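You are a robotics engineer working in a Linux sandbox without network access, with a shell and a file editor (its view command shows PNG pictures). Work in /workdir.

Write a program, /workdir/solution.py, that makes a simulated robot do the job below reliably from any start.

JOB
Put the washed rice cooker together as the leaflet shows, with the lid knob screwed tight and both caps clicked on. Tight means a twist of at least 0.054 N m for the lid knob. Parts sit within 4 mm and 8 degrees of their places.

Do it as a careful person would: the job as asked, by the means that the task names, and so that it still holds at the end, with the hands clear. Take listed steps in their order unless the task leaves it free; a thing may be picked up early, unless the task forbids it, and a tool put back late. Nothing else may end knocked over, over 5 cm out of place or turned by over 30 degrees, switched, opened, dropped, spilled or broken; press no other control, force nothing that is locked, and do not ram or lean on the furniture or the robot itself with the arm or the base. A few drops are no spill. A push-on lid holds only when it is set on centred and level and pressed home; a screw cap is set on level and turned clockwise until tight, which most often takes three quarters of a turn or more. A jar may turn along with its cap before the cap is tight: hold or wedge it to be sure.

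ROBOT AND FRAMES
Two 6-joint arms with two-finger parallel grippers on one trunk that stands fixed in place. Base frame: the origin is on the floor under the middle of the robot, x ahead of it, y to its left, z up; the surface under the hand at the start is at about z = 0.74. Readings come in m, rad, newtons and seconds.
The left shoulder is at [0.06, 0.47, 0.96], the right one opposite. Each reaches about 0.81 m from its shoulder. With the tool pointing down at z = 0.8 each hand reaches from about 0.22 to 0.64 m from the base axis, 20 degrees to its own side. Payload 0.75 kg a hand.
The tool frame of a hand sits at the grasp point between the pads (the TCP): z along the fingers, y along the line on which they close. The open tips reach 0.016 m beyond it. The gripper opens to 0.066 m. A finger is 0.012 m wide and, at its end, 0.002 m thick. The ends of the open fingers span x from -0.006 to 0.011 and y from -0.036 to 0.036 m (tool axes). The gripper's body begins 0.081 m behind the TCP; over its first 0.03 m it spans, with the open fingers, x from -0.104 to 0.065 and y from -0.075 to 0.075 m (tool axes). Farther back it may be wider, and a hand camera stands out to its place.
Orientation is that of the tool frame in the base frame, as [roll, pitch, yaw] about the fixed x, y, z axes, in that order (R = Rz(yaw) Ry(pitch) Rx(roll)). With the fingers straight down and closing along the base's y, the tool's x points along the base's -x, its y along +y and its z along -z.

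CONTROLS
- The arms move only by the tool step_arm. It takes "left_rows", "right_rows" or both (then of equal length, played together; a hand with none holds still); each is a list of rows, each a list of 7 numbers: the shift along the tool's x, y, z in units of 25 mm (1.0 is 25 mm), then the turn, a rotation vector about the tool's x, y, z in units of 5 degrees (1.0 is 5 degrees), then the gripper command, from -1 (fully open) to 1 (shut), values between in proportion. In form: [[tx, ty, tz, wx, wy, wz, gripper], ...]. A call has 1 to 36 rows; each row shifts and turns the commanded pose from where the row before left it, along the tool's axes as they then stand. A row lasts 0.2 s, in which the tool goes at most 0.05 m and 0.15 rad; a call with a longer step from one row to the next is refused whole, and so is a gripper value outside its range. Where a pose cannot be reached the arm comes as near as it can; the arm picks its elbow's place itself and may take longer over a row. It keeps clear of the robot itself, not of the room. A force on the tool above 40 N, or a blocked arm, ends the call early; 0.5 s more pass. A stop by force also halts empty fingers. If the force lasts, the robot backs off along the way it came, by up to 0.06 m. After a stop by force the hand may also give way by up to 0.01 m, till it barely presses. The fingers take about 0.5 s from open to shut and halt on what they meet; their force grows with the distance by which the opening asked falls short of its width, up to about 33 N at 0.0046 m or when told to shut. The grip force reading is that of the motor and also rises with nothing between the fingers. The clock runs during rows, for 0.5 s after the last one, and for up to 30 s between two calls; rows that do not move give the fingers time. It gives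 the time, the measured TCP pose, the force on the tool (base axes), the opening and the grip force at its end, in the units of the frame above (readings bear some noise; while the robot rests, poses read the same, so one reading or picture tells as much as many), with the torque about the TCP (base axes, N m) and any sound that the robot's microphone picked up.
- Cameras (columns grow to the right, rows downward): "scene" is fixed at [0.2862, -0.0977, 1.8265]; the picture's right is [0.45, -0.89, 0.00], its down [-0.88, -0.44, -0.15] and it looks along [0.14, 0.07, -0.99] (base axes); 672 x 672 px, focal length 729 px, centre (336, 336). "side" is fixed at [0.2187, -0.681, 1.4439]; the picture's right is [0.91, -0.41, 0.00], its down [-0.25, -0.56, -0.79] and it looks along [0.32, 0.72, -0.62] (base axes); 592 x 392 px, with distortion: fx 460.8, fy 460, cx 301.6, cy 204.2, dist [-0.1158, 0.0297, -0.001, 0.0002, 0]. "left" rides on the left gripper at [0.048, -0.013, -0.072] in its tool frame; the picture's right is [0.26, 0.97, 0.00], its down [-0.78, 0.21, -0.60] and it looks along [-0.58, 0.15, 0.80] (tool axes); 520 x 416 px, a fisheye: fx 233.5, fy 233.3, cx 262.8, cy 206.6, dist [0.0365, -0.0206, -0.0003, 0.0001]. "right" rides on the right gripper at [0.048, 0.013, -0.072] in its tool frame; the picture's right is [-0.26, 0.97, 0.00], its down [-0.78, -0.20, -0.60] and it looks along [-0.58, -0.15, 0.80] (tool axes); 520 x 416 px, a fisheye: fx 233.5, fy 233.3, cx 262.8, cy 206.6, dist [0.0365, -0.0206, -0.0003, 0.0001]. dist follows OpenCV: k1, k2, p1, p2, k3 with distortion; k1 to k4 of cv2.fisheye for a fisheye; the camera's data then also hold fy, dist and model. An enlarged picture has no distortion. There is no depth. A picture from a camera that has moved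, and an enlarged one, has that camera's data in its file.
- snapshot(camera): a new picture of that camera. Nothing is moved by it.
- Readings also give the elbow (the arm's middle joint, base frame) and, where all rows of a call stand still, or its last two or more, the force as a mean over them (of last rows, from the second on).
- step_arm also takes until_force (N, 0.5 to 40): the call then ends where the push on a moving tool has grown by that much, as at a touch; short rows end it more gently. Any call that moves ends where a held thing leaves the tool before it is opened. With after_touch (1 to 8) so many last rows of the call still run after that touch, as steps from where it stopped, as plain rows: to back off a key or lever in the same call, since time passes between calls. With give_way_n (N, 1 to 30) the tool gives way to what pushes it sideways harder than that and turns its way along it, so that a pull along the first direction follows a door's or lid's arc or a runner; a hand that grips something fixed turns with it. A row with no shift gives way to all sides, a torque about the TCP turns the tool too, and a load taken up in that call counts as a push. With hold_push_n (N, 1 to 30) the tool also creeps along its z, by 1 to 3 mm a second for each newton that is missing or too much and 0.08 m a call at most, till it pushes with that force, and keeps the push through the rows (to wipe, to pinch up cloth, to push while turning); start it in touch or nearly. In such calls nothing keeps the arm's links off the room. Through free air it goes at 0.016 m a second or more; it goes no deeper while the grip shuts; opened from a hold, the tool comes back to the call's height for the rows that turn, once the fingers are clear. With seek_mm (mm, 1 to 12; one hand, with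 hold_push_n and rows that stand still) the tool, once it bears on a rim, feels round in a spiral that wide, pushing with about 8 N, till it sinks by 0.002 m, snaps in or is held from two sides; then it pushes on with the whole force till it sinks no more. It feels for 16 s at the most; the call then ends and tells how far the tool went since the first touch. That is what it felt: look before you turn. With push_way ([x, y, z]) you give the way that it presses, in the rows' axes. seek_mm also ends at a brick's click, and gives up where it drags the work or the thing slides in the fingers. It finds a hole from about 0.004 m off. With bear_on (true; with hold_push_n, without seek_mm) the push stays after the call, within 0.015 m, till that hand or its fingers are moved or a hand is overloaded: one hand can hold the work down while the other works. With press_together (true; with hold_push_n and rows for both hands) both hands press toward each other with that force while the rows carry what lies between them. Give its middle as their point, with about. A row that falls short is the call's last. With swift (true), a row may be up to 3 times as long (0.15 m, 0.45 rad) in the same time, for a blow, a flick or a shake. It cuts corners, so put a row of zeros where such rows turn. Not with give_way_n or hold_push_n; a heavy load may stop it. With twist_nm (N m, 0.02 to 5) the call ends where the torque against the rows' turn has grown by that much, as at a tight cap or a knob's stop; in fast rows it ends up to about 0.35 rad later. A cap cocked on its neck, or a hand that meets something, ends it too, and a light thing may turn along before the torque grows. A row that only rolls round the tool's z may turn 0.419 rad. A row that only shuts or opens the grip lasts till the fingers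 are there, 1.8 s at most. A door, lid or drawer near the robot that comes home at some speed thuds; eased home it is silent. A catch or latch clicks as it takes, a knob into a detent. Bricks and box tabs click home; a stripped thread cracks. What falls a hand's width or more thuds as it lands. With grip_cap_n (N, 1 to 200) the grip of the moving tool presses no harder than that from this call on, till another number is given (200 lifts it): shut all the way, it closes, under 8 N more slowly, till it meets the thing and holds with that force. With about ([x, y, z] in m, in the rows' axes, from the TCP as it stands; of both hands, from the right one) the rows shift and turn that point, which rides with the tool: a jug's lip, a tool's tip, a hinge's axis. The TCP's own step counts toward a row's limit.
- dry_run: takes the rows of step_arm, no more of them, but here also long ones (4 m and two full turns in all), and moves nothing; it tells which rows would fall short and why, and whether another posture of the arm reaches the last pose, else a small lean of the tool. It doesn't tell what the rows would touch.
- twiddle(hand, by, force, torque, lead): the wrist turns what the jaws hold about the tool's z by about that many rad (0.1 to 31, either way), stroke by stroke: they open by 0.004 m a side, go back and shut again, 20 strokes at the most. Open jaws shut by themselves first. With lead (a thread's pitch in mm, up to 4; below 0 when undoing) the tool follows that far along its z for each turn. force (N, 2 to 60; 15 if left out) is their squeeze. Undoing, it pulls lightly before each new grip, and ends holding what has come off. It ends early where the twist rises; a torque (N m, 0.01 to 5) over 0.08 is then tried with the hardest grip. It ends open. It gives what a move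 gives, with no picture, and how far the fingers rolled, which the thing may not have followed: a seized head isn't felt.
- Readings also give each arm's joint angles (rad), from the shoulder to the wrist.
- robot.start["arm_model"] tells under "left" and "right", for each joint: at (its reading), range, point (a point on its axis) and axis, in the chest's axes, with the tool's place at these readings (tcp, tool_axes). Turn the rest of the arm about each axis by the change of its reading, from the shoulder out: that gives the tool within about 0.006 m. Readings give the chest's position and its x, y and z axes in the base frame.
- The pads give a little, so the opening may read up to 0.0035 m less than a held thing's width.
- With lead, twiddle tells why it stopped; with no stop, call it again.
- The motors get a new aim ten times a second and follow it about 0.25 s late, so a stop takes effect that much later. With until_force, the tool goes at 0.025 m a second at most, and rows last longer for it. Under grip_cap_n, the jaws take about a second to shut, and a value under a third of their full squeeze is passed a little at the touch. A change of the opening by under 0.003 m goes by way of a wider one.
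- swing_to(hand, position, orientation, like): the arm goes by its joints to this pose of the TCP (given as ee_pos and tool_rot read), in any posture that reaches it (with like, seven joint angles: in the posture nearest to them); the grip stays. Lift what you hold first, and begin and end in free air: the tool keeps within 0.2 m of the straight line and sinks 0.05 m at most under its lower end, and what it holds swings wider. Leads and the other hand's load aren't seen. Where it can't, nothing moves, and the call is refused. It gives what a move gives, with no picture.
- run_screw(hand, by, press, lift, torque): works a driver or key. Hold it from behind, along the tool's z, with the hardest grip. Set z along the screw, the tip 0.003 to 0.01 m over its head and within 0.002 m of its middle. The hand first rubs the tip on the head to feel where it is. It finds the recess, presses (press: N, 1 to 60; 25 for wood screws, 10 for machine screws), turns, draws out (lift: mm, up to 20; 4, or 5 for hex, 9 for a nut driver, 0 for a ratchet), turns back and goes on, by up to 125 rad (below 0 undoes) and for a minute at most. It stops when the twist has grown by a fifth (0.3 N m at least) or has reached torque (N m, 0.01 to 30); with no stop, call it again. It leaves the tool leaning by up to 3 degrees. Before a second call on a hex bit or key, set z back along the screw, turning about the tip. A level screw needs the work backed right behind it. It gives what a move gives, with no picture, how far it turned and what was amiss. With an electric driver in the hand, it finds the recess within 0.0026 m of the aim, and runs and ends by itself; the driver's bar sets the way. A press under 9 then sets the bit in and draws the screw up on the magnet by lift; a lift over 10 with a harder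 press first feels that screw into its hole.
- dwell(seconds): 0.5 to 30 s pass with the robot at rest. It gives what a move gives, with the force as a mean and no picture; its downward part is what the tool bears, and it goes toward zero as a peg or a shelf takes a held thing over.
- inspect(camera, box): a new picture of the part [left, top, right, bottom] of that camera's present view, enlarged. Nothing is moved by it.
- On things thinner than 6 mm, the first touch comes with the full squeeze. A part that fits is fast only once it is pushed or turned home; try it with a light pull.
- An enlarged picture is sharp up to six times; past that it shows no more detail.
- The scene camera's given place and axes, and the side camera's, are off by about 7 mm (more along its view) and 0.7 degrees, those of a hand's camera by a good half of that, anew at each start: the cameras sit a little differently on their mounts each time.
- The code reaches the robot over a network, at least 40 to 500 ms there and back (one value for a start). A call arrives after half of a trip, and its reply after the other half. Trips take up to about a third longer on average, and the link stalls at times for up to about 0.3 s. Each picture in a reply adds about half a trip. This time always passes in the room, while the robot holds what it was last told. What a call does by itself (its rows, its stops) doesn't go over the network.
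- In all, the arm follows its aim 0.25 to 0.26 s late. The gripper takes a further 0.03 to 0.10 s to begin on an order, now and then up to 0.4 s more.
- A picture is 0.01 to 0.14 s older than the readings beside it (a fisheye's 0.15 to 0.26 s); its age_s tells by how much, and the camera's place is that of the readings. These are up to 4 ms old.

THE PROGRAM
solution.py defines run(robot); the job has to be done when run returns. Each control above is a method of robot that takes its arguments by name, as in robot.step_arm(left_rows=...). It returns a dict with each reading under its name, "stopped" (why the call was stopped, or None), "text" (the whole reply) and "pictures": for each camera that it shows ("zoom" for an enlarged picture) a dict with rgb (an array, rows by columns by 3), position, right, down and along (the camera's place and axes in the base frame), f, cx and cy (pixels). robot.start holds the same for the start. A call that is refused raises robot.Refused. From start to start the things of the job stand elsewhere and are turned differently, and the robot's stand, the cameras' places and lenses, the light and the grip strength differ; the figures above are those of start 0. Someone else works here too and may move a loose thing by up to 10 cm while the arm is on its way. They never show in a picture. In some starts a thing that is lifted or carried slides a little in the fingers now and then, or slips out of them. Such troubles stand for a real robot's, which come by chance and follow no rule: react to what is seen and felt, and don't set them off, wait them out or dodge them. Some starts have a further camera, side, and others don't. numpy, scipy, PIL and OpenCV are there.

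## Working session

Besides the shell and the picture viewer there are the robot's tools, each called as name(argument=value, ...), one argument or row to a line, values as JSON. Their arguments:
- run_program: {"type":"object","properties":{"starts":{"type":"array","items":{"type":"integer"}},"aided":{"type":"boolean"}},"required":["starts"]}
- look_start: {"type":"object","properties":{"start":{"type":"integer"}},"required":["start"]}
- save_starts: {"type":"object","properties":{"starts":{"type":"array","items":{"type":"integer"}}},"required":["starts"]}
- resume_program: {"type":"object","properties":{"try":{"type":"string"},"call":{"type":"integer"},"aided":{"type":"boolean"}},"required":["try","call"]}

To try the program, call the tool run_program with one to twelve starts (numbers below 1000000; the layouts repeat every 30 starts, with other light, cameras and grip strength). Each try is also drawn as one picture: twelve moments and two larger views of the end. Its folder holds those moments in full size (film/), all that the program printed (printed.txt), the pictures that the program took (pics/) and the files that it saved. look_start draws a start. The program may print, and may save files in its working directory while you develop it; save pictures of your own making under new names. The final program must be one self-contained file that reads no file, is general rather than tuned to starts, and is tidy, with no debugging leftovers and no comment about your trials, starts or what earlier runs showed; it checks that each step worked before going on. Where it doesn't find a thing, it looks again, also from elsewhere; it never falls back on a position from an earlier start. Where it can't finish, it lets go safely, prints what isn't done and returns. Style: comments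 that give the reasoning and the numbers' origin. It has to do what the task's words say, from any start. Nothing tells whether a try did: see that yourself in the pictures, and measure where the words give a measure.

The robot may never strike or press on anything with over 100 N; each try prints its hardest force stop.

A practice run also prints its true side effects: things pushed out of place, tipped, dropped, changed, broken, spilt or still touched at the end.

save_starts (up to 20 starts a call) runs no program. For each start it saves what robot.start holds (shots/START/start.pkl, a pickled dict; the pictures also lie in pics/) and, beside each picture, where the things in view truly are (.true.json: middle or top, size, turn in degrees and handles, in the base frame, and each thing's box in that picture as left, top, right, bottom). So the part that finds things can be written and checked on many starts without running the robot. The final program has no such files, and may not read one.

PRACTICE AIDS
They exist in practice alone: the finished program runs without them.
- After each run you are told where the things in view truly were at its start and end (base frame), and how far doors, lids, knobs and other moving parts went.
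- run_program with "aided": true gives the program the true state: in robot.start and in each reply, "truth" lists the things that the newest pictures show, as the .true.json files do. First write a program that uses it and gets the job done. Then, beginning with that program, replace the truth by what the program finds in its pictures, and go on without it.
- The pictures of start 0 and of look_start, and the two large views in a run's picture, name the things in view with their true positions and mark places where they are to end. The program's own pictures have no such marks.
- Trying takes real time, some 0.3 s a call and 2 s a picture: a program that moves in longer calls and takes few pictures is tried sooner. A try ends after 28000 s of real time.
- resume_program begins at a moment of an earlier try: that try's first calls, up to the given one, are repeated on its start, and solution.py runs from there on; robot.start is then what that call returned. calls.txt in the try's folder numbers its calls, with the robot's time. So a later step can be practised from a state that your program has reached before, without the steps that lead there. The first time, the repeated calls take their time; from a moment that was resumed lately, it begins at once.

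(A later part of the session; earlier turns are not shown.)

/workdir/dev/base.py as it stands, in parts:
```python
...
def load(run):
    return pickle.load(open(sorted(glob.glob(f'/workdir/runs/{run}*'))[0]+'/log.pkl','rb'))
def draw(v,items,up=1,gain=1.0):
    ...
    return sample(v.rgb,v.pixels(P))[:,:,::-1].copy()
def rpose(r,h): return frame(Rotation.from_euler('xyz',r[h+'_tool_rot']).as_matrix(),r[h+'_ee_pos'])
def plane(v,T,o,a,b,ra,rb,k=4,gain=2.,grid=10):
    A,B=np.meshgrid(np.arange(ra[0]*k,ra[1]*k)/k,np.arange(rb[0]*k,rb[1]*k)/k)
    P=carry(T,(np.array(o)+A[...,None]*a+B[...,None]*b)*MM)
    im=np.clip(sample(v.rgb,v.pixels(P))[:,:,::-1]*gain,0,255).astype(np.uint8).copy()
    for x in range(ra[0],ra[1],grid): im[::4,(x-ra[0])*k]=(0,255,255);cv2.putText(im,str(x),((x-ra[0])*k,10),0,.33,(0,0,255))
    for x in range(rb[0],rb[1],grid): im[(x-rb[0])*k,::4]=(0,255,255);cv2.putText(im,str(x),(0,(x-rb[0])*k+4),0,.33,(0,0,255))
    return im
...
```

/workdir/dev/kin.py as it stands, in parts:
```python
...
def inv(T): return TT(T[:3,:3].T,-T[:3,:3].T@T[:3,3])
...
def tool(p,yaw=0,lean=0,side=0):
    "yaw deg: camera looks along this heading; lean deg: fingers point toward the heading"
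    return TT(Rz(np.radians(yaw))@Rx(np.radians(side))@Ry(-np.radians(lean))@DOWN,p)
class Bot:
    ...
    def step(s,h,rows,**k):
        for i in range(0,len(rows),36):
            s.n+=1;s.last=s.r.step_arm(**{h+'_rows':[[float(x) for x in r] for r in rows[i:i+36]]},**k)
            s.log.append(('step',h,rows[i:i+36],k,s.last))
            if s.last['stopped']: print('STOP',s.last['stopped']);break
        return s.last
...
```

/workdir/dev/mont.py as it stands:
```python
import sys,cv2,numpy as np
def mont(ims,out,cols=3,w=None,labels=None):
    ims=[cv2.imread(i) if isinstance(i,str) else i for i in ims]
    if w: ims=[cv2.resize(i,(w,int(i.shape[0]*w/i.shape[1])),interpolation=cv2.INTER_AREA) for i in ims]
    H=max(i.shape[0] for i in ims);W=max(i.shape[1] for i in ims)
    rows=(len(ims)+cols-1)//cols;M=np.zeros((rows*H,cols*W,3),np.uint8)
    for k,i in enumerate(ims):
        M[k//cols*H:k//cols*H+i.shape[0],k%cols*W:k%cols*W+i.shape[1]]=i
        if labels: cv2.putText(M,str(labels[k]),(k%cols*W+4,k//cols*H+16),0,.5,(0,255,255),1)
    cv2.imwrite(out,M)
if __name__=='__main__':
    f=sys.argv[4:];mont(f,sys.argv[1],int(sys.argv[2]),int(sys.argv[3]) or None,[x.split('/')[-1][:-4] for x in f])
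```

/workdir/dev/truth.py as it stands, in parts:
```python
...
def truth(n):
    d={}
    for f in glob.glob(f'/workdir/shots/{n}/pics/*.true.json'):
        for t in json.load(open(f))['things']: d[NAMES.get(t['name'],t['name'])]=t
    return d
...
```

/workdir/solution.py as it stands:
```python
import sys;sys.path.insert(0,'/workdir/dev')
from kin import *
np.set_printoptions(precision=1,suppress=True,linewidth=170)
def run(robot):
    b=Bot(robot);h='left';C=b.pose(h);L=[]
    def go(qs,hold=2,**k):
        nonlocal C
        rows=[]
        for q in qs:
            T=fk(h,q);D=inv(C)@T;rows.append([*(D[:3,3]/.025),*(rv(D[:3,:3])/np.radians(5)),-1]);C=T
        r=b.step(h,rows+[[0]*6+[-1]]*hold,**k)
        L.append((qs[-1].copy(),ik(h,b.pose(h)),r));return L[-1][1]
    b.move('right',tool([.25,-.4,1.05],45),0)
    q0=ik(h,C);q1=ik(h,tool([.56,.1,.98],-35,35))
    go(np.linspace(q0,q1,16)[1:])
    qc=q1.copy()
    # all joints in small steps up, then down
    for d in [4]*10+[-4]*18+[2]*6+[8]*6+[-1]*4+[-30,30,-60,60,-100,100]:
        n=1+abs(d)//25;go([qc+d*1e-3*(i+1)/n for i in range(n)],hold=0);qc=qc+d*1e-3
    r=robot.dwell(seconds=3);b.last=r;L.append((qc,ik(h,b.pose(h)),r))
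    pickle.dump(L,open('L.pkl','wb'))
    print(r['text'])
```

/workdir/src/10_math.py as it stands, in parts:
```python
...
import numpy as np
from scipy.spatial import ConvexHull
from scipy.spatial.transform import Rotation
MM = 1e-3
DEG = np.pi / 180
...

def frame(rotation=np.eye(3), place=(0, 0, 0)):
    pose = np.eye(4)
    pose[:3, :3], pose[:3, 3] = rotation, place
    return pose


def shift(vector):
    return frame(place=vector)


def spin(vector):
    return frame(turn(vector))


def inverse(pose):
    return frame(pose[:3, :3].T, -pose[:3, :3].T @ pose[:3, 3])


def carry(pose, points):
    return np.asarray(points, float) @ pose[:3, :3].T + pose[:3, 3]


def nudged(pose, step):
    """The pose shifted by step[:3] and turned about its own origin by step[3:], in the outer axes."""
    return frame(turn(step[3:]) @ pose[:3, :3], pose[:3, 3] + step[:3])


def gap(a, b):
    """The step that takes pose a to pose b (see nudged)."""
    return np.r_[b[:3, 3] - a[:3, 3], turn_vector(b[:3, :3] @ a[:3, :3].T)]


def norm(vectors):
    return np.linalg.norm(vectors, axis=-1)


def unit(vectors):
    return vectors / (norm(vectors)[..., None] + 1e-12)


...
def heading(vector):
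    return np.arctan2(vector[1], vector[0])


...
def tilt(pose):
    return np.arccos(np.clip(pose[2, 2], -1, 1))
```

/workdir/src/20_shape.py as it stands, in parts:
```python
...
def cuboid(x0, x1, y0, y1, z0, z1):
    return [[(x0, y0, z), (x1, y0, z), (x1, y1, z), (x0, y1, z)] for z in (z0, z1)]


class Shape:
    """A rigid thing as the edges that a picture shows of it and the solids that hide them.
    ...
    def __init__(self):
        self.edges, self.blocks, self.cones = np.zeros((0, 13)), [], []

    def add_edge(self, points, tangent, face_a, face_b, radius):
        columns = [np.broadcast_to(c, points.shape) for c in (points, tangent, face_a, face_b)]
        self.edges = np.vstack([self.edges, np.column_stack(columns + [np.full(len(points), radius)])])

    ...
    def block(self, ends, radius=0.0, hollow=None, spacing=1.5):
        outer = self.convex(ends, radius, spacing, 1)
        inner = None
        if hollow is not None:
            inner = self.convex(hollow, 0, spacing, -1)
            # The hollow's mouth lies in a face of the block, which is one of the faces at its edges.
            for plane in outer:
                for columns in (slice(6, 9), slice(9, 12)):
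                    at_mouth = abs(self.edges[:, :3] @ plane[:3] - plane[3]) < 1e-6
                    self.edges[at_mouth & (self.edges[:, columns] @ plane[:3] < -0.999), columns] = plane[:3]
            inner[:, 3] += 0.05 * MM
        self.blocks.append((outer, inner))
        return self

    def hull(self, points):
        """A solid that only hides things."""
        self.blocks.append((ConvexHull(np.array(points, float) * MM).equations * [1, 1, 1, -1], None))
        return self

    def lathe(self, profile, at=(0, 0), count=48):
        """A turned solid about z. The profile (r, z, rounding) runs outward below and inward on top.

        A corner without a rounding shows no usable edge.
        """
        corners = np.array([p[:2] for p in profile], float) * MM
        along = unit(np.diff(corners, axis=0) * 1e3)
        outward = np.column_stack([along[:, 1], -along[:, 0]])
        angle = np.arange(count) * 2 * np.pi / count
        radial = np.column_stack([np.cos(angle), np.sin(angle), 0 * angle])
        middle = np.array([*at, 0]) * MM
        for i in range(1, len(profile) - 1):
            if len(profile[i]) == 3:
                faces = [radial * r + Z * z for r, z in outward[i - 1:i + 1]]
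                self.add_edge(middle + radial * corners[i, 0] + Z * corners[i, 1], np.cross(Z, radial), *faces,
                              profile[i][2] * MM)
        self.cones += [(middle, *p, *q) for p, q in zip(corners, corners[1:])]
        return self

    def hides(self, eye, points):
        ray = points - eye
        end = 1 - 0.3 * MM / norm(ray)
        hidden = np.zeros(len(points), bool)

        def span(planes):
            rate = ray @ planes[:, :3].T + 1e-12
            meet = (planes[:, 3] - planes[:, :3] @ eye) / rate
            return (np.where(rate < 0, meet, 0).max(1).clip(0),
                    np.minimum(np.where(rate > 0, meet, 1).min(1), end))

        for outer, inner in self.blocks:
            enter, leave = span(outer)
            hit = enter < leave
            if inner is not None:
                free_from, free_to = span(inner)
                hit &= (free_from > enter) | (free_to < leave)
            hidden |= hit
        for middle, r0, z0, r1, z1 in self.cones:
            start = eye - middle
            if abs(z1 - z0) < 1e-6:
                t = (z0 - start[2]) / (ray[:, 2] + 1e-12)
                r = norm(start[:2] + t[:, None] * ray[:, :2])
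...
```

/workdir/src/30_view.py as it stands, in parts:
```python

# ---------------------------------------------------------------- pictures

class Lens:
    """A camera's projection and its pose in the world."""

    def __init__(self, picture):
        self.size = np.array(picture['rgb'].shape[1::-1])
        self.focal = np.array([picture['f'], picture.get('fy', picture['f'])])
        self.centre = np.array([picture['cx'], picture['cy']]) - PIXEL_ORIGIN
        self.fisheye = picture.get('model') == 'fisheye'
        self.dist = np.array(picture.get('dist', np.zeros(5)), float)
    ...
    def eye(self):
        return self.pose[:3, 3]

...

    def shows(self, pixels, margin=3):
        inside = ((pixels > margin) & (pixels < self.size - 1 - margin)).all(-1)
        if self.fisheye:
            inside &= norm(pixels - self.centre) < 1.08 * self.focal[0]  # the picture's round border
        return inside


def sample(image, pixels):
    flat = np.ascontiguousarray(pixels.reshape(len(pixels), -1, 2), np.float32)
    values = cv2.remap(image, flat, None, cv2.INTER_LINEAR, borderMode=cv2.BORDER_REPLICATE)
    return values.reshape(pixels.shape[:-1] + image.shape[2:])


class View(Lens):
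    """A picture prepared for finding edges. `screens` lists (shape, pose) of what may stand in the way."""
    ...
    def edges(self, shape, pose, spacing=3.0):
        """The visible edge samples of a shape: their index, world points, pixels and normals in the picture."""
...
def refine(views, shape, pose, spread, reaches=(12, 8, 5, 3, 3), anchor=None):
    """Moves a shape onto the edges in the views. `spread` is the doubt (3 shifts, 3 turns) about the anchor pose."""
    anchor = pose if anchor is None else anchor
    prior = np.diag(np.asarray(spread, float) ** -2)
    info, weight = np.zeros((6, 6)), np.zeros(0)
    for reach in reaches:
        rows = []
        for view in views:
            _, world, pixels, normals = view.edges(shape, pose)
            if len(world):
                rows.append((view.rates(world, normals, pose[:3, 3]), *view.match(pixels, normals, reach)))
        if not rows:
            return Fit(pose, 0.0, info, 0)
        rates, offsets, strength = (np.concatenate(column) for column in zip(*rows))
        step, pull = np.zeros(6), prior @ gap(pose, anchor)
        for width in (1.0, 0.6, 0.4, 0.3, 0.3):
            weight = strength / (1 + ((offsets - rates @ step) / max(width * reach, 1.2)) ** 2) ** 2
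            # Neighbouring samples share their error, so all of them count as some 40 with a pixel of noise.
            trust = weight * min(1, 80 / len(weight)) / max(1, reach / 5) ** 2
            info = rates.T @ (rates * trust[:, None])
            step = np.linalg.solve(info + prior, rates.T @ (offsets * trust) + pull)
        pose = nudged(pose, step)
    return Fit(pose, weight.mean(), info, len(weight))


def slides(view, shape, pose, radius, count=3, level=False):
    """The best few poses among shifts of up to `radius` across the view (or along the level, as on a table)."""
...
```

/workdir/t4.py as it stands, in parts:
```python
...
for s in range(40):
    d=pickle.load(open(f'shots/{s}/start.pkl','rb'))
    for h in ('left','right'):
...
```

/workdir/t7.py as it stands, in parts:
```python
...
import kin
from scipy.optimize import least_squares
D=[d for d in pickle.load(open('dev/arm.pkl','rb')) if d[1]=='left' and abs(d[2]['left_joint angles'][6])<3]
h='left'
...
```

```bash
cd /workdir; python3 - <<'E'
import re
s=open('src/20_shape.py').read()
s=s.replace("""        self.edges, self.blocks, self.cones = np.zeros((0, 13)), [], []
""","""        self.edges, self.blocks, self.cones, self.turned = np.zeros((0, 13)), [], [], []
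        self.skin = np.zeros((0, 3))  # points on its surface
""")
s=s.replace("""                    self.edges[at_mouth & (self.edges[:, columns] @ plane[:3] < -0.999), columns] = plane[:3]
            inner[:, 3] += 0.05 * MM
        self.blocks.append((outer, inner))
""","""                    self.edges[at_mouth & (self.edges[:, columns] @ plane[:3] < -0.999), columns] = plane[:3]
                inner[abs(inner - plane).max(1) < 1e-6, 3] += 1
            inner[:, 3] += 0.05 * MM
        self.blocks.append((outer, inner))
        low, high = np.array(ends, float) * MM
        rings = np.linspace(low, high, 5)
        self.skin = np.vstack([self.skin, np.linspace(rings, np.roll(rings, 1, 1), 4, False).reshape(-1, 3)])
""")
s=s.replace("""        self.cones += [(middle, *p, *q) for p, q in zip(corners, corners[1:])]
        return self
""","""        self.cones += [(middle, *p, *q) for p, q in zip(corners, corners[1:])]
        self.turned.append((middle, np.vstack([corners[:1] * [0, 1], corners, corners[-1:] * [0, 1]])))
        self.skin = np.vstack([self.skin] + [middle + r * radial[::count // 16] + z * Z for r, z in corners if r])
        return self

    def distance(self, points):
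        \"\"\"From each point to the solid, below zero inside. Off a block's corners it comes out a little short.\"\"\"
        least = np.full(len(points), np.inf)
        for outer, inner in self.blocks:
            away = (points @ outer[:, :3].T - outer[:, 3]).max(1)
            if inner is not None:
                away = np.maximum(away, (inner[:, 3] - points @ inner[:, :3].T).min(1))
            least = np.minimum(least, away)
        for middle, corners in self.turned:
            r, z = norm(points[:, :2] - middle[:2]), points[:, 2]
            square, inside = np.full(len(points), np.inf), np.zeros(len(points), bool)
            for (r0, z0), (dr, dz) in zip(corners, np.diff(corners, axis=0)):
                if dr or dz:
                    share = np.clip(((r - r0) * dr + (z - z0) * dz) / (dr * dr + dz * dz), 0, 1)
                    square = np.minimum(square, (r - r0 - share * dr) ** 2 + (z - z0 - share * dz) ** 2)
                if dz:
                    inside ^= ((z > z0) != (z > z0 + dz)) & (r < r0 + (z - z0) * dr / dz)
            least = np.minimum(least, np.where(inside, -1, 1) * np.sqrt(square))
        return least
""")
open('src/20_shape.py','w').write(s)
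s=open('src/30_view.py').read()
s=s.replace('''    """Moves a shape onto the edges in the views. `spread` is the doubt (3 shifts, 3 turns) about the anchor pose."""
''','''    """Moves a shape (or one for each view) onto the edges in the views.

    `spread` is the doubt (3 shifts, 3 turns) about the anchor pose.
    """
    shapes = shape if isinstance(shape, list) else [shape] * len(views)
''').replace("""        for view in views:
            _, world, pixels, normals = view.edges(shape, pose)
""","""        for view, shape in zip(views, shapes):
            _, world, pixels, normals = view.edges(shape, pose)
""").replace("class Lens:","""PIXEL_ORIGIN = 0.5  # the cameras' data count from a pixel's corner, arrays from its middle
EDGE_STEP = 0.12  # a step in brightness of this share counts as half an edge


class Lens:""")
open('src/30_view.py','w').write(s)
s=open('src/10_math.py').read()
s=s.replace('''def frame(rotation=np.eye(3), place=(0, 0, 0)):
    pose = np.eye(4)
    pose[:3, :3], pose[:3, 3] = rotation, place
    return pose
''','''def turns(axis, angles):
    """Rotation matrices about one axis."""
    cross = np.cross(np.eye(3), axis)
    angles = np.asarray(angles, float)[..., None, None]
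    return np.eye(3) + np.sin(angles) * cross + (1 - np.cos(angles)) * (cross @ cross)


def frame(rotation=np.eye(3), place=(0, 0, 0)):
    """A pose, or a stack of poses."""
    pose = np.zeros(np.broadcast_shapes(rotation.shape[:-2], np.shape(place)[:-1]) + (4, 4))
    pose[..., :3, :3], pose[..., :3, 3], pose[..., 3, 3] = rotation, place, 1
    return pose
''').replace('''    return frame(pose[:3, :3].T, -pose[:3, :3].T @ pose[:3, 3])
''','''    back = pose[..., :3, :3].swapaxes(-1, -2)
    return frame(back, -(back @ pose[..., :3, 3:])[..., 0])
''').replace('''    return np.asarray(points, float) @ pose[:3, :3].T + pose[:3, 3]
''','''    if pose.ndim > 2:
        return points @ pose[..., :3, :3].swapaxes(-1, -2) + pose[..., None, :3, 3]
    return np.asarray(points, float) @ pose[:3, :3].T + pose[:3, 3]
''').replace("return np.arctan2(vector[1], vector[0])","return np.arctan2(vector[..., 1], vector[..., 0])").replace("np.clip(pose[2, 2], -1, 1)","np.clip(pose[..., 2, 2], -1, 1)")
s+='''

def between(a, b, count):
    """Poses on the straight way from a to b, without a."""
    return np.array([nudged(a, gap(a, b) * share) for share in np.arange(1, count + 1) / count])


def tool_pose(place, course, lean=0.0):
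    """Fingers down, then leant so that they point along the course. The hand's camera is on the near side."""
    return frame(turns(Z, course) @ turns(Y, np.pi - lean), place)
'''
open('src/10_math.py','w').write(s)
E
cat > src/40_arm.py <<'E'


# ---------------------------------------------------------------- arms

# Link lengths from robot.start["arm_model"]: the upper arm is 0.3 m long with a 0.06 m kink.
UPPER_ARM, KINK, FOREARM, HAND = np.hypot(0.3, 0.06), np.arctan2(0.06, 0.3), 0.3, 0.1997
REAL_JOINTS = [0, 1, 3, 4, 5, 6]  # the third of the seven readings is a dummy
# Half of the way that a joint's aim must go back before the joint follows, as measured; a little short, so
# that making up for it never overshoots. The shoulder's grows with the arm's reach.
PLAY = np.array([2.2, 3.0, 3.0, 2.5, 3.5, 2.5]) * 1e-3
SHOULDER_PLAY_PER_M = 0.032
# How far the true arm may be from the read one: joint zeros, sag (shoulder, elbow, wrist), base, tool.
ARM_DOUBT = np.r_[[0.035] * 6, 0.02, 0.01, 0.01, [0.015] * 3, [0.006] * 3, [0.002] * 3, [0.007] * 3]
OPEN = 0.066
PAD = np.array([2.5, 0, 10]) * MM  # the middle of the pads' front part, in the tool's axes


def finger_edges(width):
    """The sharp edges of both fingers that the hand's camera sees, measured in its pictures."""
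    shape = Shape()
    lines = [((-2.4, 0, 16), (-22.1, 5.5, -40), 24), ((-2.4, 0, 16), (7.3, 0, 16), 6),
             ((7.3, 1.9, 16), (14.6, 17.8, -20), 18)]
    for side in (-1, 1):
        for start, end, count in lines:
            start, end = (np.array([start, end]) * MM + Y * width / 2) * [1, side, 1]
            shape.add_edge(np.linspace(start, end, count + 2)[1:-1], unit(end - start), X, X, 0)
    return shape


def finger_screen(width):
    """A little more than what the fingers hide from the hand's camera."""
    tip = [(-3.4, -0.7, 17), (8.3, -0.7, 17), (8.3, 3, 17), (-3.4, 3, 17),
           (-23, 4.7, -40), (-24, 27, -40), (20, 29.5, -40), (22, 4.7, -40)]
    root = [(-17, 3, -22), (19, 3, -22), (19, 21, -22), (31, 5, -38), (31, 29, -38), (32, 6, -52), (32, 30, -52),
            (-29, 5, -52), (-29, 30, -52), (-20, 7, -85), (20, 7, -85), (-20, 30, -85), (20, 30, -85)]
    shape = Shape()
    for side, corners in itertools.product((-1, 1), (tip, root)):
        shape.hull((np.array(corners) + Y * width / MM / 2) * [1, side, 1])
    return shape


class Arm:
    """One arm. Joints are as they are read; `pose` and `solve` go between them and where the fingers truly are."""

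    def __init__(self, robot, name):
        self.robot, self.name = robot, name
        self.sign = -1 if name == 'left' else 1
        model = robot.start['arm_model'][name]
        self.shoulder = np.array(robot.start['chest position']) + model['point'][1]
        self.low, self.high = np.array(model['range'])[REAL_JOINTS].T
        self.low[4] = 0.12  # a wrist that stays bent one way never passes its singular pose
        self.base, self.mount = np.eye(4), np.eye(4)
        self.sightings = []
        self.set_errors(np.zeros(len(ARM_DOUBT)))
        self.slack = np.zeros(6)  # where each joint's aim lies in its play, from -1 to 1
        self.opening = OPEN
        self.take_reading(robot.start)
        self.lens = Lens(robot.start['pictures'][name])
        self.camera = inverse(self.read_pose) @ self.lens.pose

    # -- geometry

    def links(self, joints):
        """The elbow, the wrist and the tool's pose of an arm without errors, in the base frame."""
        q = np.moveaxis(joints, -1, 0)
        waist = turns(Z, self.sign * q[0])
        elbow = self.shoulder + UPPER_ARM * (waist @ turns(Y, q[1] + KINK))[..., 2]
        fore = waist @ turns(Y, q[1] + q[2])
        wrist = elbow + FOREARM * fore[..., 2]
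        hand = fore @ turns(Z, self.sign * q[3]) @ turns(Y, q[4]) @ turns(Z, self.sign * q[5])
        return elbow, wrist, frame(hand, wrist + HAND * hand[..., 2])

    def unfold(self, pose):
        """The joints of an arm without errors for a pose in the base frame."""
        wrist = pose[..., :3, 3] - HAND * pose[..., :3, 2] - self.shoulder
        span = norm(wrist)
        rise = np.arccos(np.clip((UPPER_ARM ** 2 + span ** 2 - FOREARM ** 2) / (2 * UPPER_ARM * span), -1, 1))
        bend = np.arccos(np.clip((span ** 2 - UPPER_ARM ** 2 - FOREARM ** 2) / (2 * UPPER_ARM * FOREARM), -1, 1))
        upper = np.arctan2(norm(wrist[..., :2]), wrist[..., 2]) - rise
        hand = (turns(Z, heading(wrist)) @ turns(Y, upper + bend)).swapaxes(-1, -2) @ pose[..., :3, :3]
        return np.stack([self.sign * heading(wrist), upper - KINK, bend + KINK, self.sign * heading(hand[..., 2]),
                         tilt(hand), self.sign * np.arctan2(hand[..., 2, 1], -hand[..., 2, 0])], -1)

    def set_errors(self, errors):
        self.errors = errors
        self.origin = nudged(np.eye(4), errors[9:15]) @ self.base
        self.tool = nudged(np.eye(4), errors[15:])

    def bent(self, joints):
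        """What each joint truly has more than it reads: its zero's error and its sag under the arm's weight."""
        upper, fore = joints[..., 1] + KINK, joints[..., 1] + joints[..., 2]
        hand = np.sin(fore) * np.cos(joints[..., 4]) + np.cos(fore) * np.sin(joints[..., 4]) * np.cos(joints[..., 3])
        more = np.zeros(joints.shape) + self.errors[:6]
        more[..., 1] += self.errors[6] * (0.5 * np.sin(upper) + 0.3 * np.sin(fore) - 0.5)
        more[..., 2] += self.errors[7] * (np.sin(fore) - 1 + 0.2 * hand)
        more[..., 4] += self.errors[8] * hand
        return more

    def pose(self, joints=None):
        joints = self.joints if joints is None else joints
        return self.origin @ self.links(joints + self.bent(joints))[2] @ self.tool

    def solve(self, poses):
        true = self.unfold(inverse(self.origin) @ poses @ inverse(self.tool))
        return true - self.bent(true - self.bent(true))

    def room(self, joints):
        """How far the joints are from their ends and the elbow from straight (rad); below zero is out of reach."""
        straight = KINK + 0.17 + max(0, -self.errors[2])
        return np.minimum(np.minimum(joints - self.low, self.high - joints).min(-1) - 0.04, joints[..., 2] - straight)

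    def learn(self, joints, fit):
        """Takes in a sighting of the fixed things, which showed them at fit.pose instead of at the origin."""
        # The model can't follow the arm more closely than 0.4 mm and 0.1 degrees at the hand.
        seen = inverse(fit.pose) @ self.pose(joints)
        lever = np.eye(6)
        lever[:3, 3:] = np.cross(seen[:3, 3], np.eye(3))
        doubt = lever @ np.linalg.inv(fit.info + np.eye(6)) @ lever.T + np.diag([0.4 * MM] * 3 + [0.1 * DEG] * 3) ** 2
        self.sightings.append((joints, seen, np.linalg.cholesky(np.linalg.inv(doubt)).T))

        def misfit(errors):
            self.set_errors(errors)
            return np.concatenate([errors / ARM_DOUBT] + [w @ gap(s, self.pose(q)) for q, s, w in self.sightings])

        self.set_errors(least_squares(misfit, self.errors, x_scale=ARM_DOUBT, loss='soft_l1', f_scale=2.5).x)

    # -- moves

    def take_reading(self, reply):
        self.reply = reply
        # The pose is given more finely than the joints are.
        rotation = Rotation.from_euler('xyz', reply[self.name + '_tool_rot']).as_matrix()
        self.read_pose = frame(rotation, reply[self.name + '_ee_pos'])
        self.joints = self.unfold(self.read_pose)
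        self.width = reply[self.name + '_width']

    def play(self, joints):
        return PLAY + np.eye(6)[1] * SHOULDER_PLAY_PER_M * norm((self.links(joints)[1] - self.shoulder)[:2])

    def row(self, step=np.zeros(6)):
        return [*map(float, step[:3] / 0.025), *map(float, step[3:] / (5 * DEG)), float(1 - 2 * self.opening / OPEN)]

    def send(self, rows, **options):
        """Plays rows. Gives why they were stopped, if they were."""
        for first in range(0, len(rows), 36):
            self.take_reading(self.robot.step_arm(**{self.name + '_rows': rows[first:first + 36]}, **options))
            if self.reply['stopped']:
                return self.reply['stopped']
        return None

    def follow(self, path, pace=0.045, rest=1, **options):
        """Goes through the joint postures of the path, at most `pace` metres a row, making up for the joints' play."""
        start, slack = self.joints, self.slack.copy()
        path = np.vstack([start, path])
        path = np.vstack([start] + [np.linspace(a, b, int(abs(b - a).max() / 0.02) + 2)[1:]
                                    for a, b in zip(path, path[1:])])
        aims, turned = [start + self.play(start) * slack], start
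        for joints in path[1:]:
            moved = abs(joints - turned) > 6e-4
            slack = np.where(moved, np.sign(joints - turned), slack)
            turned = np.where(moved, joints, turned)
            aims.append(joints + self.play(joints) * slack)
        aims = np.array(aims)
        poses = self.links(aims)[2]
        steps = np.array([gap(a, b) for a, b in zip(poses, poses[1:])])
        cost = np.max([norm(steps[:, :3]) / pace, norm(steps[:, 3:]) / min(0.14, 6 * pace),
                       abs(np.diff(aims, axis=0)).max(1) / 0.2], 0)
        way = np.r_[0, np.cumsum(cost + 1e-9)]
        # The first and the last row of a long way are half as long, which spares what is carried a jolt.
        sizes = np.ones(int(np.ceil(way[-1]))) if way[-1] < 3 else np.r_[0.5, np.ones(int(way[-1])), 0.5]
        marks = np.r_[0, np.cumsum(sizes)] / sizes.sum() * way[-1]
        poses = self.links(np.column_stack([np.interp(marks, way, column) for column in aims.T]))[2]
        rows = [self.row(gap(np.eye(4), inverse(a) @ b)) for a, b in zip(poses, poses[1:])]
        stopped = self.send(rows + [self.row()] * rest, **options)
        self.slack = np.zeros(6) if stopped else slack
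        return stopped

    def line(self, pose, **options):
        """Goes straight to the pose."""
        here = self.pose()
        return self.follow(self.solve(between(here, pose, int(norm(gap(here, pose)[:3]) / 0.01) + 1)), **options)

    def settle(self, pose, within=0.5 * MM, tries=3):
        """Corrects what the soft joints left over. A hand that is a little low stays so: it would have to come back."""
        for _ in range(tries):
            miss = gap(self.pose(), pose)
            if norm(miss[:2]) < within and abs(miss[2]) < 4 * within and norm(miss[3:]) < 0.8 * DEG:
                break
            miss[2] = miss[2] if abs(miss[2]) > 4 * within else -0.6 * MM
            miss[3:] *= norm(miss[3:]) > 0.6 * DEG
            self.follow([self.solve(nudged(self.pose(), miss))])
        return gap(self.pose(), pose)

    def set_fingers(self, opening, **options):
        self.opening = float(np.clip(opening, 0, OPEN))
        return self.send([self.row()] * 2, **options)

    # -- the hand's camera

    def eye_pose(self, tool=None):
        return (self.pose() if tool is None else tool) @ self.mount @ self.camera

    def view(self, box=None):
        """A picture, placed by the arm's model."""
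        if box is None:
            picture = self.robot.snapshot(camera=self.name)['pictures'][self.name]
        else:
            picture = self.robot.inspect(camera=self.name, box=[int(b) for b in box])['pictures']['zoom']
        view = View(picture)
        view.pose = self.pose() @ self.mount @ inverse(self.read_pose) @ view.pose
        view.screens = [(finger_screen(self.width), self.pose())]
        return view

    def close_view(self, point, radius):
        """An enlarged picture of a ball in the world, if the camera has it in view."""
        self.lens.pose = self.eye_pose()
        box = self.lens.box_around(point, radius)
        return None if box is None else self.view(box)

    def find_fingers(self):
        """The camera sits a few millimetres off on its mount; the fingers in its pictures tell how."""
        views, shapes = [], []
        for opening in (0.028, OPEN):
            self.set_fingers(opening)
            view = self.view(FINGER_BOX)
            view.pose, view.screens = inverse(self.pose()) @ view.pose, []
            views.append(view)
            shapes.append(finger_edges(self.width))
        spread = [4 * MM] * 3 + [0.4 * DEG] * 3
        starts = [pose for depth in (-4, 0, 4) for _, pose in
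                  slides(views[0], shapes[0], shift(unit(PAD - views[0].eye) * depth * MM), 9 * MM, 2)]
        fit = max((refine(views, shapes, start, spread, (20, 14, 9, 6, 4, 3), np.eye(4)) for start in starts),
                  key=lambda f: f.score)
        if fit.score > 0.4:
            self.mount = inverse(fit.pose) @ self.mount
        return fit


FINGER_BOX = (150, 90, 380, 320)  # the part of a hand's picture that holds the open fingers
E
python3 - <<'E'
s=open('/workdir/src/30_view.py').read()
s=s.replace('''    def shows(self, pixels, margin=3):''','''    def box_around(self, point, radius):
        """The square of the picture that holds a ball, moved inside the borders; None if the ball is out of view."""
        middle = self.pixels(point)
        if (point - self.eye) @ self.pose[:3, 2] < 0.01 or not self.shows(middle):
            return None
        half = np.clip(self.focal[0] * np.arctan(radius / norm(point - self.eye)), 20, self.size.min() / 2 - 1)
        middle = np.clip(middle, half, self.size - half)
        return [int(b) for b in (*(middle - half), *(middle + half))]

    def shows(self, pixels, margin=3):''')
open('/workdir/src/30_view.py','w').write(s)
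s=open('/workdir/src/10_math.py').read()
s=s.replace("from scipy.spatial import ConvexHull","from scipy.optimize import least_squares\nfrom scipy.spatial import ConvexHull")
open('/workdir/src/10_math.py','w').write(s)
E
cat > src/50_things.py <<'E'


# ---------------------------------------------------------------- the things
# The world's origin is the middle of the cooker's foot, with x from its switch to its back and z up.
# All sizes (mm) were measured in the cameras' pictures. A part's own axes are those of the world when it is in place.

def cooker_shape():
    shape = Shape().lathe([(0, 0), (72, 0), (80.2, 20), (80.2, 99.1, 0), (78.9, 105, 0), (66.8, 105, 0), (63.9, 102, 0),
                           (63.9, 49.5), (59.7, 49.5, 0), (0, 49.5)], count=128)
    shape.block(cuboid(-110, -70, -30.3, 30.3, 17.7, 42.4), 2)  # the switch's panel
    shape.block(cuboid(-97.3, -95.3, -7, 7, 42.4, 51.6), 0.3, spacing=1)  # the switch's blade
    shape.block(cuboid(-24, 24, 84.8, 117, 46.5, 65.5), 0.4, hollow=cuboid(-21.1, 21.1, 87.8, 114, 50, 65.5))  # tray
    shape.block(cuboid(-14, 14, -95, -76, 41, 50), 0.8)  # the tongue's foot
    tongue = [(-7.9, 50), (7.9, 50), (7.9, 74.1), (5.15, 78.2), (-5.15, 78.2), (-7.9, 74.1)]
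    return shape.block([[(x, y, z) for x, z in tongue] for y in (-89.6, -86)], 0.3, spacing=1)


def with_board(shape):
    return shape.block(cuboid(-230, 100, -310, 310, -10, 0), 1, spacing=6)


def switch_cap_shape():
    return Shape().block(cuboid(-7.5, 7.5, -13, 13, 0, 14.6), 0.7, cuboid(-1.75, 1.75, -7.8, 7.8, 0, 10), spacing=0.8)


def cup_shape():
    return Shape().block(cuboid(-20, 20, -12, 12, 0, 38), 0.4, cuboid(-17, 17, -9, 9, 4, 38), spacing=1.2)


def pot_shape():
    return Shape().lathe([(0, 0), (61, 0, 2), (61, 76), (66, 76), (66, 78, 0), (58.3, 78, 0), (58.3, 3), (0, 3)], count=96)


def basket_shape():
    return Shape().lathe([(0, 0), (56, 0), (56, 25), (66, 25), (66, 28, 0), (53.5, 28, 0), (53.5, 3), (8.1, 3),
                          (8.1, 36, 0.8), (0, 36)], count=96)


def lid_shape():
    shape = Shape().lathe([(0, 0), (52, 0), (52, 6), (67, 6), (67, 9.6, 0), (53.9, 9.6), (12.7, 22), (12.7, 26, 0),
                           (0, 26)], count=96)
    shape.lathe([(2.5, 25), (2.5, 38, 0.3), (0, 38)], count=16)
    return shape.lathe([(10, 12), (10, 22, 0), (5.5, 22), (5.5, 31, 0.3), (0, 31)], at=(37, 0), count=32)


def knob_shape():
    return Shape().lathe([(3.3, 14), (3.3, 0, 0), (16, 0, 1), (16, 22, 3), (0, 22)], count=64)


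def vent_cap_shape():
    return Shape().lathe([(6, 10), (6, 0, 0), (9.5, 0, 0.5), (9.5, 14, 1), (0, 14)], count=48)


def holder_shape():
    shape = Shape().block(cuboid(-28, 28, -10, 10, 0, 42), 0.4, cuboid(-25, 25, -7, 7, 4, 42), spacing=1.2)
    return shape.block(cuboid(-11.6, 11.6, 10, 18, 0, 30), 0.4, cuboid(-8.6, 8.6, 10.01, 15, 0, 30), spacing=1.2)


def paddle_shape():
    blade = [(-23, 0), (23, 0), (23, 45), (11, 65), (-11, 65), (-23, 45)]
    shape = Shape().block([[(x, y, z) for x, z in blade] for y in (-3.5, 3.5)], 2)
    return shape.block(cuboid(-11, 11, -4.5, 4.5, 62, 145), 3)
E
cat > src/60_cell.py <<'E'


# ---------------------------------------------------------------- finding the cooker and the arms' errors

BOARD_HEIGHT = 0.75  # the board is 10 mm thick and lies on a surface at about 0.74 m


class Cell:
    """The robot with its cameras, in the cooker's world."""

    def __init__(self, robot):
        self.robot = robot
        self.arms = [Arm(robot, name) for name in ('left', 'right')]
        self.cooker, self.fixed = cooker_shape(), with_board(cooker_shape())
        self.scene_fix = np.eye(4)
        self.scene_lens = Lens(robot.start['pictures']['scene'])
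        self.scene_given = self.scene_lens.pose

    def scene_view(self, point=None, radius=None):
        if point is None:
            view = View(self.robot.snapshot(camera='scene')['pictures']['scene'])
        else:
            box = self.scene_lens.box_around(np.asarray(point, float), radius)
            if box is None:
                return None
            view = View(self.robot.inspect(camera='scene', box=box)['pictures']['zoom'])
        view.pose = self.scene_fix @ view.pose
        return view

    def rest_joints(self, arm):
        """Folded beside the board, out of the scene camera's view of it."""
        return arm.unfold(tool_pose(arm.shoulder + [0.24, 0.02 * arm.sign, 0.1], 0.0))

    def find_cooker(self):
        """Sets the world's origin from the scene camera."""
        view = self.scene_view()
        middle = np.array([0.55, 0.05, BOARD_HEIGHT])  # between the arms, where both reach
        spread = [0.02] * 3 + [0.7 * DEG, 0.7 * DEG, 0.3]
        spots = [pose for dx, dy in itertools.product((-0.08, 0.08), (-0.16, 0, 0.16)) for pose in
                 slides(view, self.cooker, shift(middle + [dx, dy, 0]), 0.09, 1, level=True)]
        spots = [refine([view], self.cooker, pose, spread, (8, 5, 3)) for _, pose in sorted(spots, key=lambda s: -s[0])[:3]]
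        spot = max(spots, key=lambda f: f.score).pose[:3, 3]
        views = [self.scene_view(spot + 0.06 * Z, 0.15), view]
        fits = [refine(views[:1], self.cooker, frame(turns(Z, yaw), spot), spread, (14, 9, 6, 4))
                for yaw in np.arange(-180, 180, 12) * DEG]
        fit = refine(views, self.fixed, max(fits, key=lambda f: f.score).pose, spread, (10, 7, 5, 3, 3))
        if fit.score < 0.3:
            return fit
        self.scene_fix = inverse(fit.pose) @ self.scene_fix
        self.scene_lens.pose = self.scene_fix @ self.scene_given
        level = frame(turns(Z, heading(fit.pose[:3, 0])), [*fit.pose[:2, 3], BOARD_HEIGHT])
        for arm in self.arms:
            arm.base = inverse(level)
            arm.set_errors(arm.errors)
        return fit

    def sight_cooker(self, arm, wide):
        """Finds the cooker and the board in the hand's picture, and teaches the arm's model."""
        views = [arm.view()]
        spread = [0.03] * 3 + [0.1] * 3
        about = shift(arm.pose()[:3, 3])
        tilts = [np.zeros(3)] + [axis * 3 * DEG * way for axis in (X, Y, Z) for way in (-1, 1) if wide]
        starts = [pose for lean in tilts for _, pose in
                  slides(views[0], self.cooker, about @ spin(lean) @ inverse(about), 0.03 if wide else 0.015, 2 - wide)]
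        fits = [refine(views, self.fixed, start, spread, (14, 10, 7, 5, 4, 3)) for start in starts]
        fit = max(fits, key=lambda f: f.score, default=None)
        if fit is None or fit.score < 0.3:
            return fit
        views.append(arm.close_view(carry(fit.pose, 0.06 * Z), 0.13))
        fit = refine([v for v in views if v], self.fixed, fit.pose, spread, (6, 4, 3, 3))
        arm.learn(arm.joints, fit)
        return fit

    def calibrate(self, arm):
        side = -arm.sign
        # Place (x, y to the arm's own side, z), turn of the hand from facing the cooker, lean, sideways lean.
        for x, y, z, swing, lean, roll in ((-0.19, 0.16, 0.24, 0, 15, 0), (-0.1, 0.09, 0.24, 15, 35, 15),
                                           (-0.24, 0.02, 0.22, 0, 20, -20), (-0.07, 0.2, 0.22, -10, 20, 20),
                                           (-0.13, 0.1, 0.22, 180, -25, 0), (-0.17, 0.1, 0.19, -25, 10, 0)):
            place = np.array([x, side * y, z])
            pose = tool_pose(place, heading(-place) + side * swing * DEG, lean * DEG) @ spin(X * side * roll * DEG)
            toward = unit((carry(arm.origin, arm.shoulder) - place) * [1, 1, 0])
            while arm.room(arm.solve(pose)) < 0.1 and norm(pose[:3, 3] - place) < 0.2:
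                pose = shift(0.01 * toward) @ pose
            arm.follow([arm.solve(pose)], rest=2)
            if not arm.sightings:
                fit = arm.find_fingers()
                note(arm.name, 'fingers', fit.score, gap(np.eye(4), arm.mount) * 1e3)
            fit = self.sight_cooker(arm, wide=len(arm.sightings) < 2 or swing == 180)
            note(arm.name, 'look', fit and (round(fit.score, 2), gap(np.eye(4), fit.pose) * 1e3))
        note(arm.errors * 1e3)
        note(np.array([gap(s, arm.pose(q)) for q, s, w in arm.sightings]) * 1e3)
E
cat > dev/build.py <<'E'
import sys,glob
src=''.join(open(f).read() for f in sorted(glob.glob('/workdir/src/*.py')))
if len(sys.argv)>1: src+='\n\n'+open('/workdir/dev/hook.py').read()+open(sys.argv[1]).read()
open('/workdir/solution.py','w').write(src)
E
cat > dev/hook.py <<'E'
import pickle,time,sys,traceback,copy
np.set_printoptions(precision=1,suppress=True,linewidth=170)
LOG=[];_T0=time.time();_NOTES=open('notes.txt','w');_CALLS=[0]
def note(*a):
    print('[%d %.0fs]'%(_CALLS[0],time.time()-_T0),*a,file=_NOTES,flush=True)
_view=Arm.view
def _v(self,box=None):
    v=_view(self,box);LOG.append(dict(kind='view',cam=self.name,n=_CALLS[0],rgb=v.rgb,lens={k:getattr(v,k) for k in('size','focal','centre','fisheye','dist','pose')},tool=self.pose(),width=self.width,joints=self.joints,tag=TAG[0]));return v
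Arm.view=_v
_sview=Cell.scene_view
def _s(self,*a,**k):
    v=_sview(self,*a,**k)
    if v: LOG.append(dict(kind='view',cam='scene',n=_CALLS[0],rgb=v.rgb,lens={k:getattr(v,k) for k in('size','focal','centre','fisheye','dist','pose')},tag=TAG[0]))
    return v
Cell.scene_view=_s
TAG=['']
class Spy:
    def __init__(s,r): s.r=r;s.start=r.start;s.Refused=r.Refused;s.truth={t['name']:t for t in r.start.get('truth',[])}
    def __getattr__(s,k):
        def f(**a):
            _CALLS[0]+=1;r=getattr(s.r,k)(**a)
            for t in r.get('truth') or []: s.truth[t['name']]=t
            if k not in('snapshot','inspect'):
                LOG.append(dict(kind=k,n=_CALLS[0],args=a,reply={x:y for x,y in r.items() if x!='pictures'},tag=TAG[0]))
                extra=[l for l in r['text'].split('\n') if not l.startswith(('time','left_','right_','chest','left joints','right joints'))]
                if extra or r['stopped']: note('   >>',r['stopped'],'|'.join(extra)[:400])
            return r
        return f
def save_state(obj,name):
    arms=obj.arms;keep=[(o,o.robot) for o in [obj]+arms]
    for o,_ in keep: o.robot=None
    pickle.dump([{k:v for k,v in o.__dict__.items() if isinstance(v,(np.ndarray,float,int,str))or k=='sightings'} for o in [obj]+arms],open(name,'wb'))
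    for o,r in keep: o.robot=r
    note('SAVED',name,'after call',_CALLS[0])
def load_state(robot,name,start):
    now=robot.start;robot.start=pickle.load(open(start,'rb'))
    c=Cell(robot);robot.start=now
    for o,d in zip([c]+c.arms,pickle.load(open(name,'rb'))): o.__dict__.update(d)
    c.scene_lens.pose=c.scene_fix@c.scene_given
    return c
def run(robot):
    robot=Spy(robot)
    if 'arm_model' in robot.start and 'scene' in robot.start.get('pictures',{}): pickle.dump(robot.start,open('start.pkl','wb'))
    try: experiment(robot)
    except Exception: note(traceback.format_exc())
    finally: note('end');pickle.dump(LOG,open('log2.pkl','wb'))
E
mkdir -p exp; cat > exp/e1.py <<'E'
def experiment(robot):
    c=Cell(robot)
    for a in c.arms: a.follow([c.rest_joints(a)])
    f=c.find_cooker();note('cooker',f.score,gap(np.eye(4),f.pose)*1e3)
    for a in c.arms:
        c.calibrate(a);a.follow([c.rest_joints(a)])
    save_state(c,'cal.pkl')
E
python3 dev/build.py exp/e1.py; python3 -c "
import ast;ast.parse(open('solution.py').read())"
```

```text
(no output)
```

run_program(
  starts=[23],
  aided=true,
)

```text
start 23: the program ran to its end; ended at 74 s after 49 calls; force stops 0; side effects: none; picture: runs/010_start23/film.png
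truly, at the start (base frame, m): inner pot middle [0.536, 0.279, 0.789], turned -90.0 degrees; steam basket middle [0.369, 0.279, 0.768], turned -90.0 degrees; cooker lid middle [0.604, -0.162, 0.769], turned 65.0 degrees; drip cup middle [0.376, 0.161, 0.769], turned -2.0 degrees; paddle holder middle [0.351, 0.029, 0.771], turned 164.0 degrees; rice paddle middle [0.356, -0.222, 0.824], turned -90.0 degrees; lid knob middle [0.294, -0.169, 0.761], turned -173.0 degrees; vent cap middle [0.338, 0.094, 0.757], turned 16.0 degrees; switch cap middle [0.442, -0.192, 0.757], turned 60.0 degrees; rice cooker middle [0.501, 0.065, 0.802], turned -90.0 degrees; walnut board middle [0.451, 0.054, 0.761], turned -90.0 degrees; tamari flask middle [0.316, -0.355, 0.756], turned -87.0 degrees; mirin flask middle [0.391, -0.355, 0.756], turned -94.0 degrees; starch packet middle [0.471, -0.353, 0.758], turned -85.0 degrees; green teacup middle [0.674, 0.189, 0.773], turned -90.0 degrees; sesame tin middle [0.556, -0.31, 0.759], turned -82.0 degrees
truly, at the end (base frame, m): inner pot middle [0.536, 0.279, 0.789], turned -90.0 degrees; steam basket middle [0.369, 0.279, 0.768], turned -90.0 degrees; cooker lid middle [0.604, -0.162, 0.769], turned 65.0 degrees; drip cup middle [0.376, 0.161, 0.769], turned -2.0 degrees; paddle holder middle [0.351, 0.029, 0.771], turned 164.0 degrees; rice paddle middle [0.356, -0.222, 0.824], turned -90.0 degrees; lid knob middle [0.294, -0.169, 0.761], turned -173.0 degrees; vent cap middle [0.338, 0.094, 0.757], turned 16.0 degrees; switch cap middle [0.442, -0.192, 0.757], turned 60.0 degrees; tamari flask middle [0.316, -0.355, 0.756], turned -87.0 degrees; brown carton left bottom flap middle [0.336, -0.525, 0.748], turned to 0.0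 degrees (shut 90.0, open 0.0); dinner tray middle [0.394, 0.534, 0.749], turned -90.0 degrees; mirin flask middle [0.391, -0.355, 0.756], turned -94.0 degrees; brown carton front bottom flap middle [0.332, -0.555, 0.742], turned to 0.0 degrees (shut 90.0, open 0.0); brown carton left wall middle [0.416, -0.525, 0.748], turned to 2.0 degrees (shut 90.0, open 0.0); brown carton middle [0.416, -0.555, 0.742], turned -90.0 degrees
truly, parts that move: brown carton left bottom flap turns from 90 (shut) to 0 (open) degrees: 0 at the start, 0 to 0 on the way, 0 at the end; brown carton front bottom flap turns from 90 (shut) to 0 (open) degrees: 0 at the start, 0 to 0 on the way, 0 at the end; brown carton left wall turns from 90 (shut) to 0 (open) degrees: 2 at the start, 2 to 2 on the way, 2 at the end
```

```bash
cd /workdir; cat $(ls -d runs/*|tail -1)/notes.txt
```

```text
[4 7s] cooker 0.5243700768115964 [499.3  61.  750.8   6.9  12.   -8.8]
[9 12s] left fingers 0.6187329895869934 [-0.3 -1.7 -9.3 -4.4  2.   1.4]
[11 15s] left look (np.float64(0.46), array([ 17.3,  -5.8,   2. , -37. ,  29.5,  60. ]))
[14 19s] left look (np.float64(0.49), array([-1. , -1. ,  0.6, -0.9,  1.9, -0.7]))
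[17 23s] left look (np.float64(0.41), array([ 1.7,  4. , -2.7, 35.5, 15.5, 14. ]))
[20 27s] left look (np.float64(0.5), array([-1.7,  4.3, -7. , 15. , -1. ,  2.6]))
[22 31s] left look (np.float64(0.54), array([ -8.3,   6.4,   0.4, -34.4, -14.7,  -9.6]))
[25 36s] left look (np.float64(0.46), array([ 0.1,  0.5,  0.1, -4.1,  1.1,  3. ]))
[25 36s] [ 21.4  16.4  -4.6 -37.7  -3.3 -25.1 -14.1   3.1   0.9 -11.8  10.8   7.5   0.6 -14.4  -0.6   1.8   1.1   1.7   8.2   2.    1. ]
[25 36s] [[  0.    0.7   0.   -1.7   0.7  -0.2]
 [ -0.    0.1  -0.   -4.   -0.6  -2.7]
 [  1.3  -6.4   0.2  26.1   5.3  11.5]
 [  0.1   0.1  -0.2   1.4  -1.5  -1. ]
 [ -6.9  11.8 -10.  -38.  -29.8  -6.2]
 [ -0.1   0.4  -0.1  -2.7   0.6   2.8]]
[31 42s] right fingers 0.699592201330971 [-2.8  0.9 -3.  -4.1 -4.4 -0.7]
[33 44s] right look (np.float64(0.46), array([  34.4,   -1.4,   11.8,  -66.1, -106.2,   79.1]))
[36 48s] right look (np.float64(0.47), array([-5.8,  6.6, -0.7,  7.7,  7.9,  8.4]))
[39 52s] right look (np.float64(0.47), array([ 0.7,  3.4, -0.2, -7.6, -4.4,  7.8]))
[42 56s] right look (np.float64(0.45), array([-1.2,  0.7,  1.1,  0.2, -4.4,  8.8]))
[45 64s] right look (np.float64(0.49), array([-1.8,  0.8, -1.3,  2. , -0.7, -1.8]))
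[48 69s] right look (np.float64(0.47), array([-0.3,  0.1,  0.1,  3.2,  3.5,  0.5]))
[48 69s] [-37.9  -3.9 -11.5 125.8  17.   10.7   0.1  -0.3   1.5 -16.7   0.   -1.8   2.3   0.5  -2.4   0.1   0.9   0.9   1.4   2.5   0.4]
[48 69s] [[ 0.3 -0.4  0.6 -0.4  1.8 -0.9]
 [ 0.3  0.1  0.2 -0.2  1.5  0.2]
 [-0.4  1.3 -1.  -4.9 -4.4 -0.2]
 [ 0.  -0.6  0.6 -1.9 -1.5  3.9]
 [-0.2  0.2 -0.8  1.8 -0.7 -1.4]
 [ 0.3 -0.4  0.3  2.4  2.6  0.2]]
[49 71s] SAVED cal.pkl after call 49
[49 71s] end
```

```bash
cd /workdir; cat > dev/b2.py <<'E'
import glob,pickle,sys,json,time
sys.path.insert(0,'/workdir/dev')
for f in sorted(glob.glob('/workdir/src/*.py')): exec(compile(open(f).read(),f,'exec'))
from mont import mont
note=print
np.set_printoptions(precision=1,suppress=True,linewidth=170)
def rundir(run): return sorted(glob.glob(f'/workdir/runs/{run}*'))[-1] if run else sorted(glob.glob('/workdir/runs/*'))[-1]
def load(run=''): return pickle.load(open(rundir(run)+'/log2.pkl','rb'))
def toview(e):
    v=View.__new__(View);v.__dict__.update(e['lens']);v.pose=v.pose.copy();v.rgb=e['rgb'];v.screens=[];v.blurred={}
    v.tone=np.log(cv2.GaussianBlur(v.rgb.astype(np.float32),(0,0),.8)+14)
    if 'tool' in e: v.screens=[(finger_screen(e['width']),e['tool'])]
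    v.e=e;return v
def views(run='',tag=None): return {e['n']:toview(e) for e in load(run) if e['kind']=='view' and (tag is None or e['tag'] in tag.split(','))}
def draw(v,items=(),up=1,gain=1.0):
    im=cv2.resize(np.clip(v.rgb[:,:,::-1]*float(gain),0,255).astype(np.uint8),None,fx=up,fy=up,interpolation=cv2.INTER_CUBIC)
    for k,(s,T) in enumerate(items):
        for p in v.edges(s,T)[2]:
            cv2.circle(im,tuple(int(x) for x in ((p+.5)*up-.5)*16),16,[(0,255,255),(255,0,255),(0,255,0)][k%3],-1,cv2.LINE_AA,4)
    return im
def plane(v,T,o,a,b,ra,rb,k=4,gain=2.,grid=10):
    A,B=np.meshgrid(np.arange(ra[0]*k,ra[1]*k)/k,np.arange(rb[1]*k,rb[0]*k,-1)/k)
    P=carry(T,(np.array(o)+A[...,None]*a+B[...,None]*b)*MM)
    im=np.clip(sample(v.rgb,v.pixels(P))[:,:,::-1]*gain,0,255).astype(np.uint8).copy()
    for x in range(ra[0],ra[1],grid): im[::6,(x-ra[0])*k]=(0,255,255);cv2.putText(im,str(x),((x-ra[0])*k,10),0,.33,(0,0,255))
    for x in range(rb[1],rb[0],-grid): im[(rb[1]-x)*k,::6]=(0,255,255);cv2.putText(im,str(x),(0,(rb[1]-x)*k+4),0,.33,(0,0,255))
    return im
class Fake:
    def __init__(s,start): s.start=start
def cell(run='',name='cal.pkl',start=None):
    d=rundir(run);c=Cell(Fake(pickle.load(open((start or d)+'/start.pkl','rb'))))
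    for o,x in zip([c]+c.arms,pickle.load(open(d+'/'+name,'rb'))): o.__dict__.update(x)
    return c
E
cat > t1.py <<'E'
exec(open('dev/b2.py').read())
c=cell();V=views();out=[]
a=c.arms[0]
for (q,s,w),n in zip(a.sightings,(10,13,16,19,22,24)):
    v=V[n];P=v.e['tool']@inverse(s);out.append(draw(v,[(c.fixed,P)],gain=1.3));print(n,q*1e3,v.fisheye)
mont(out,'v/a.png',3)
E
python3 t1.py
```

```text
10 [ 785.2 -147.7 2007.3  -31.9 1026.5   87.7] True
13 [ 664.4   61.  1873.6  296.3  588.7  -17.8] True
16 [1251.3  465.3 1297.9 -415.4 1589.1 1321.2] True
19 [  285.8   417.5  1364.9   531.5  1553.4 -1210.6] True
22 [  815.3  -640.   2492.8   -60.5   834.3 -2892.4] True
24 [ 807.5  188.  1757.1   66.9 1040.2 -127.9] True
```

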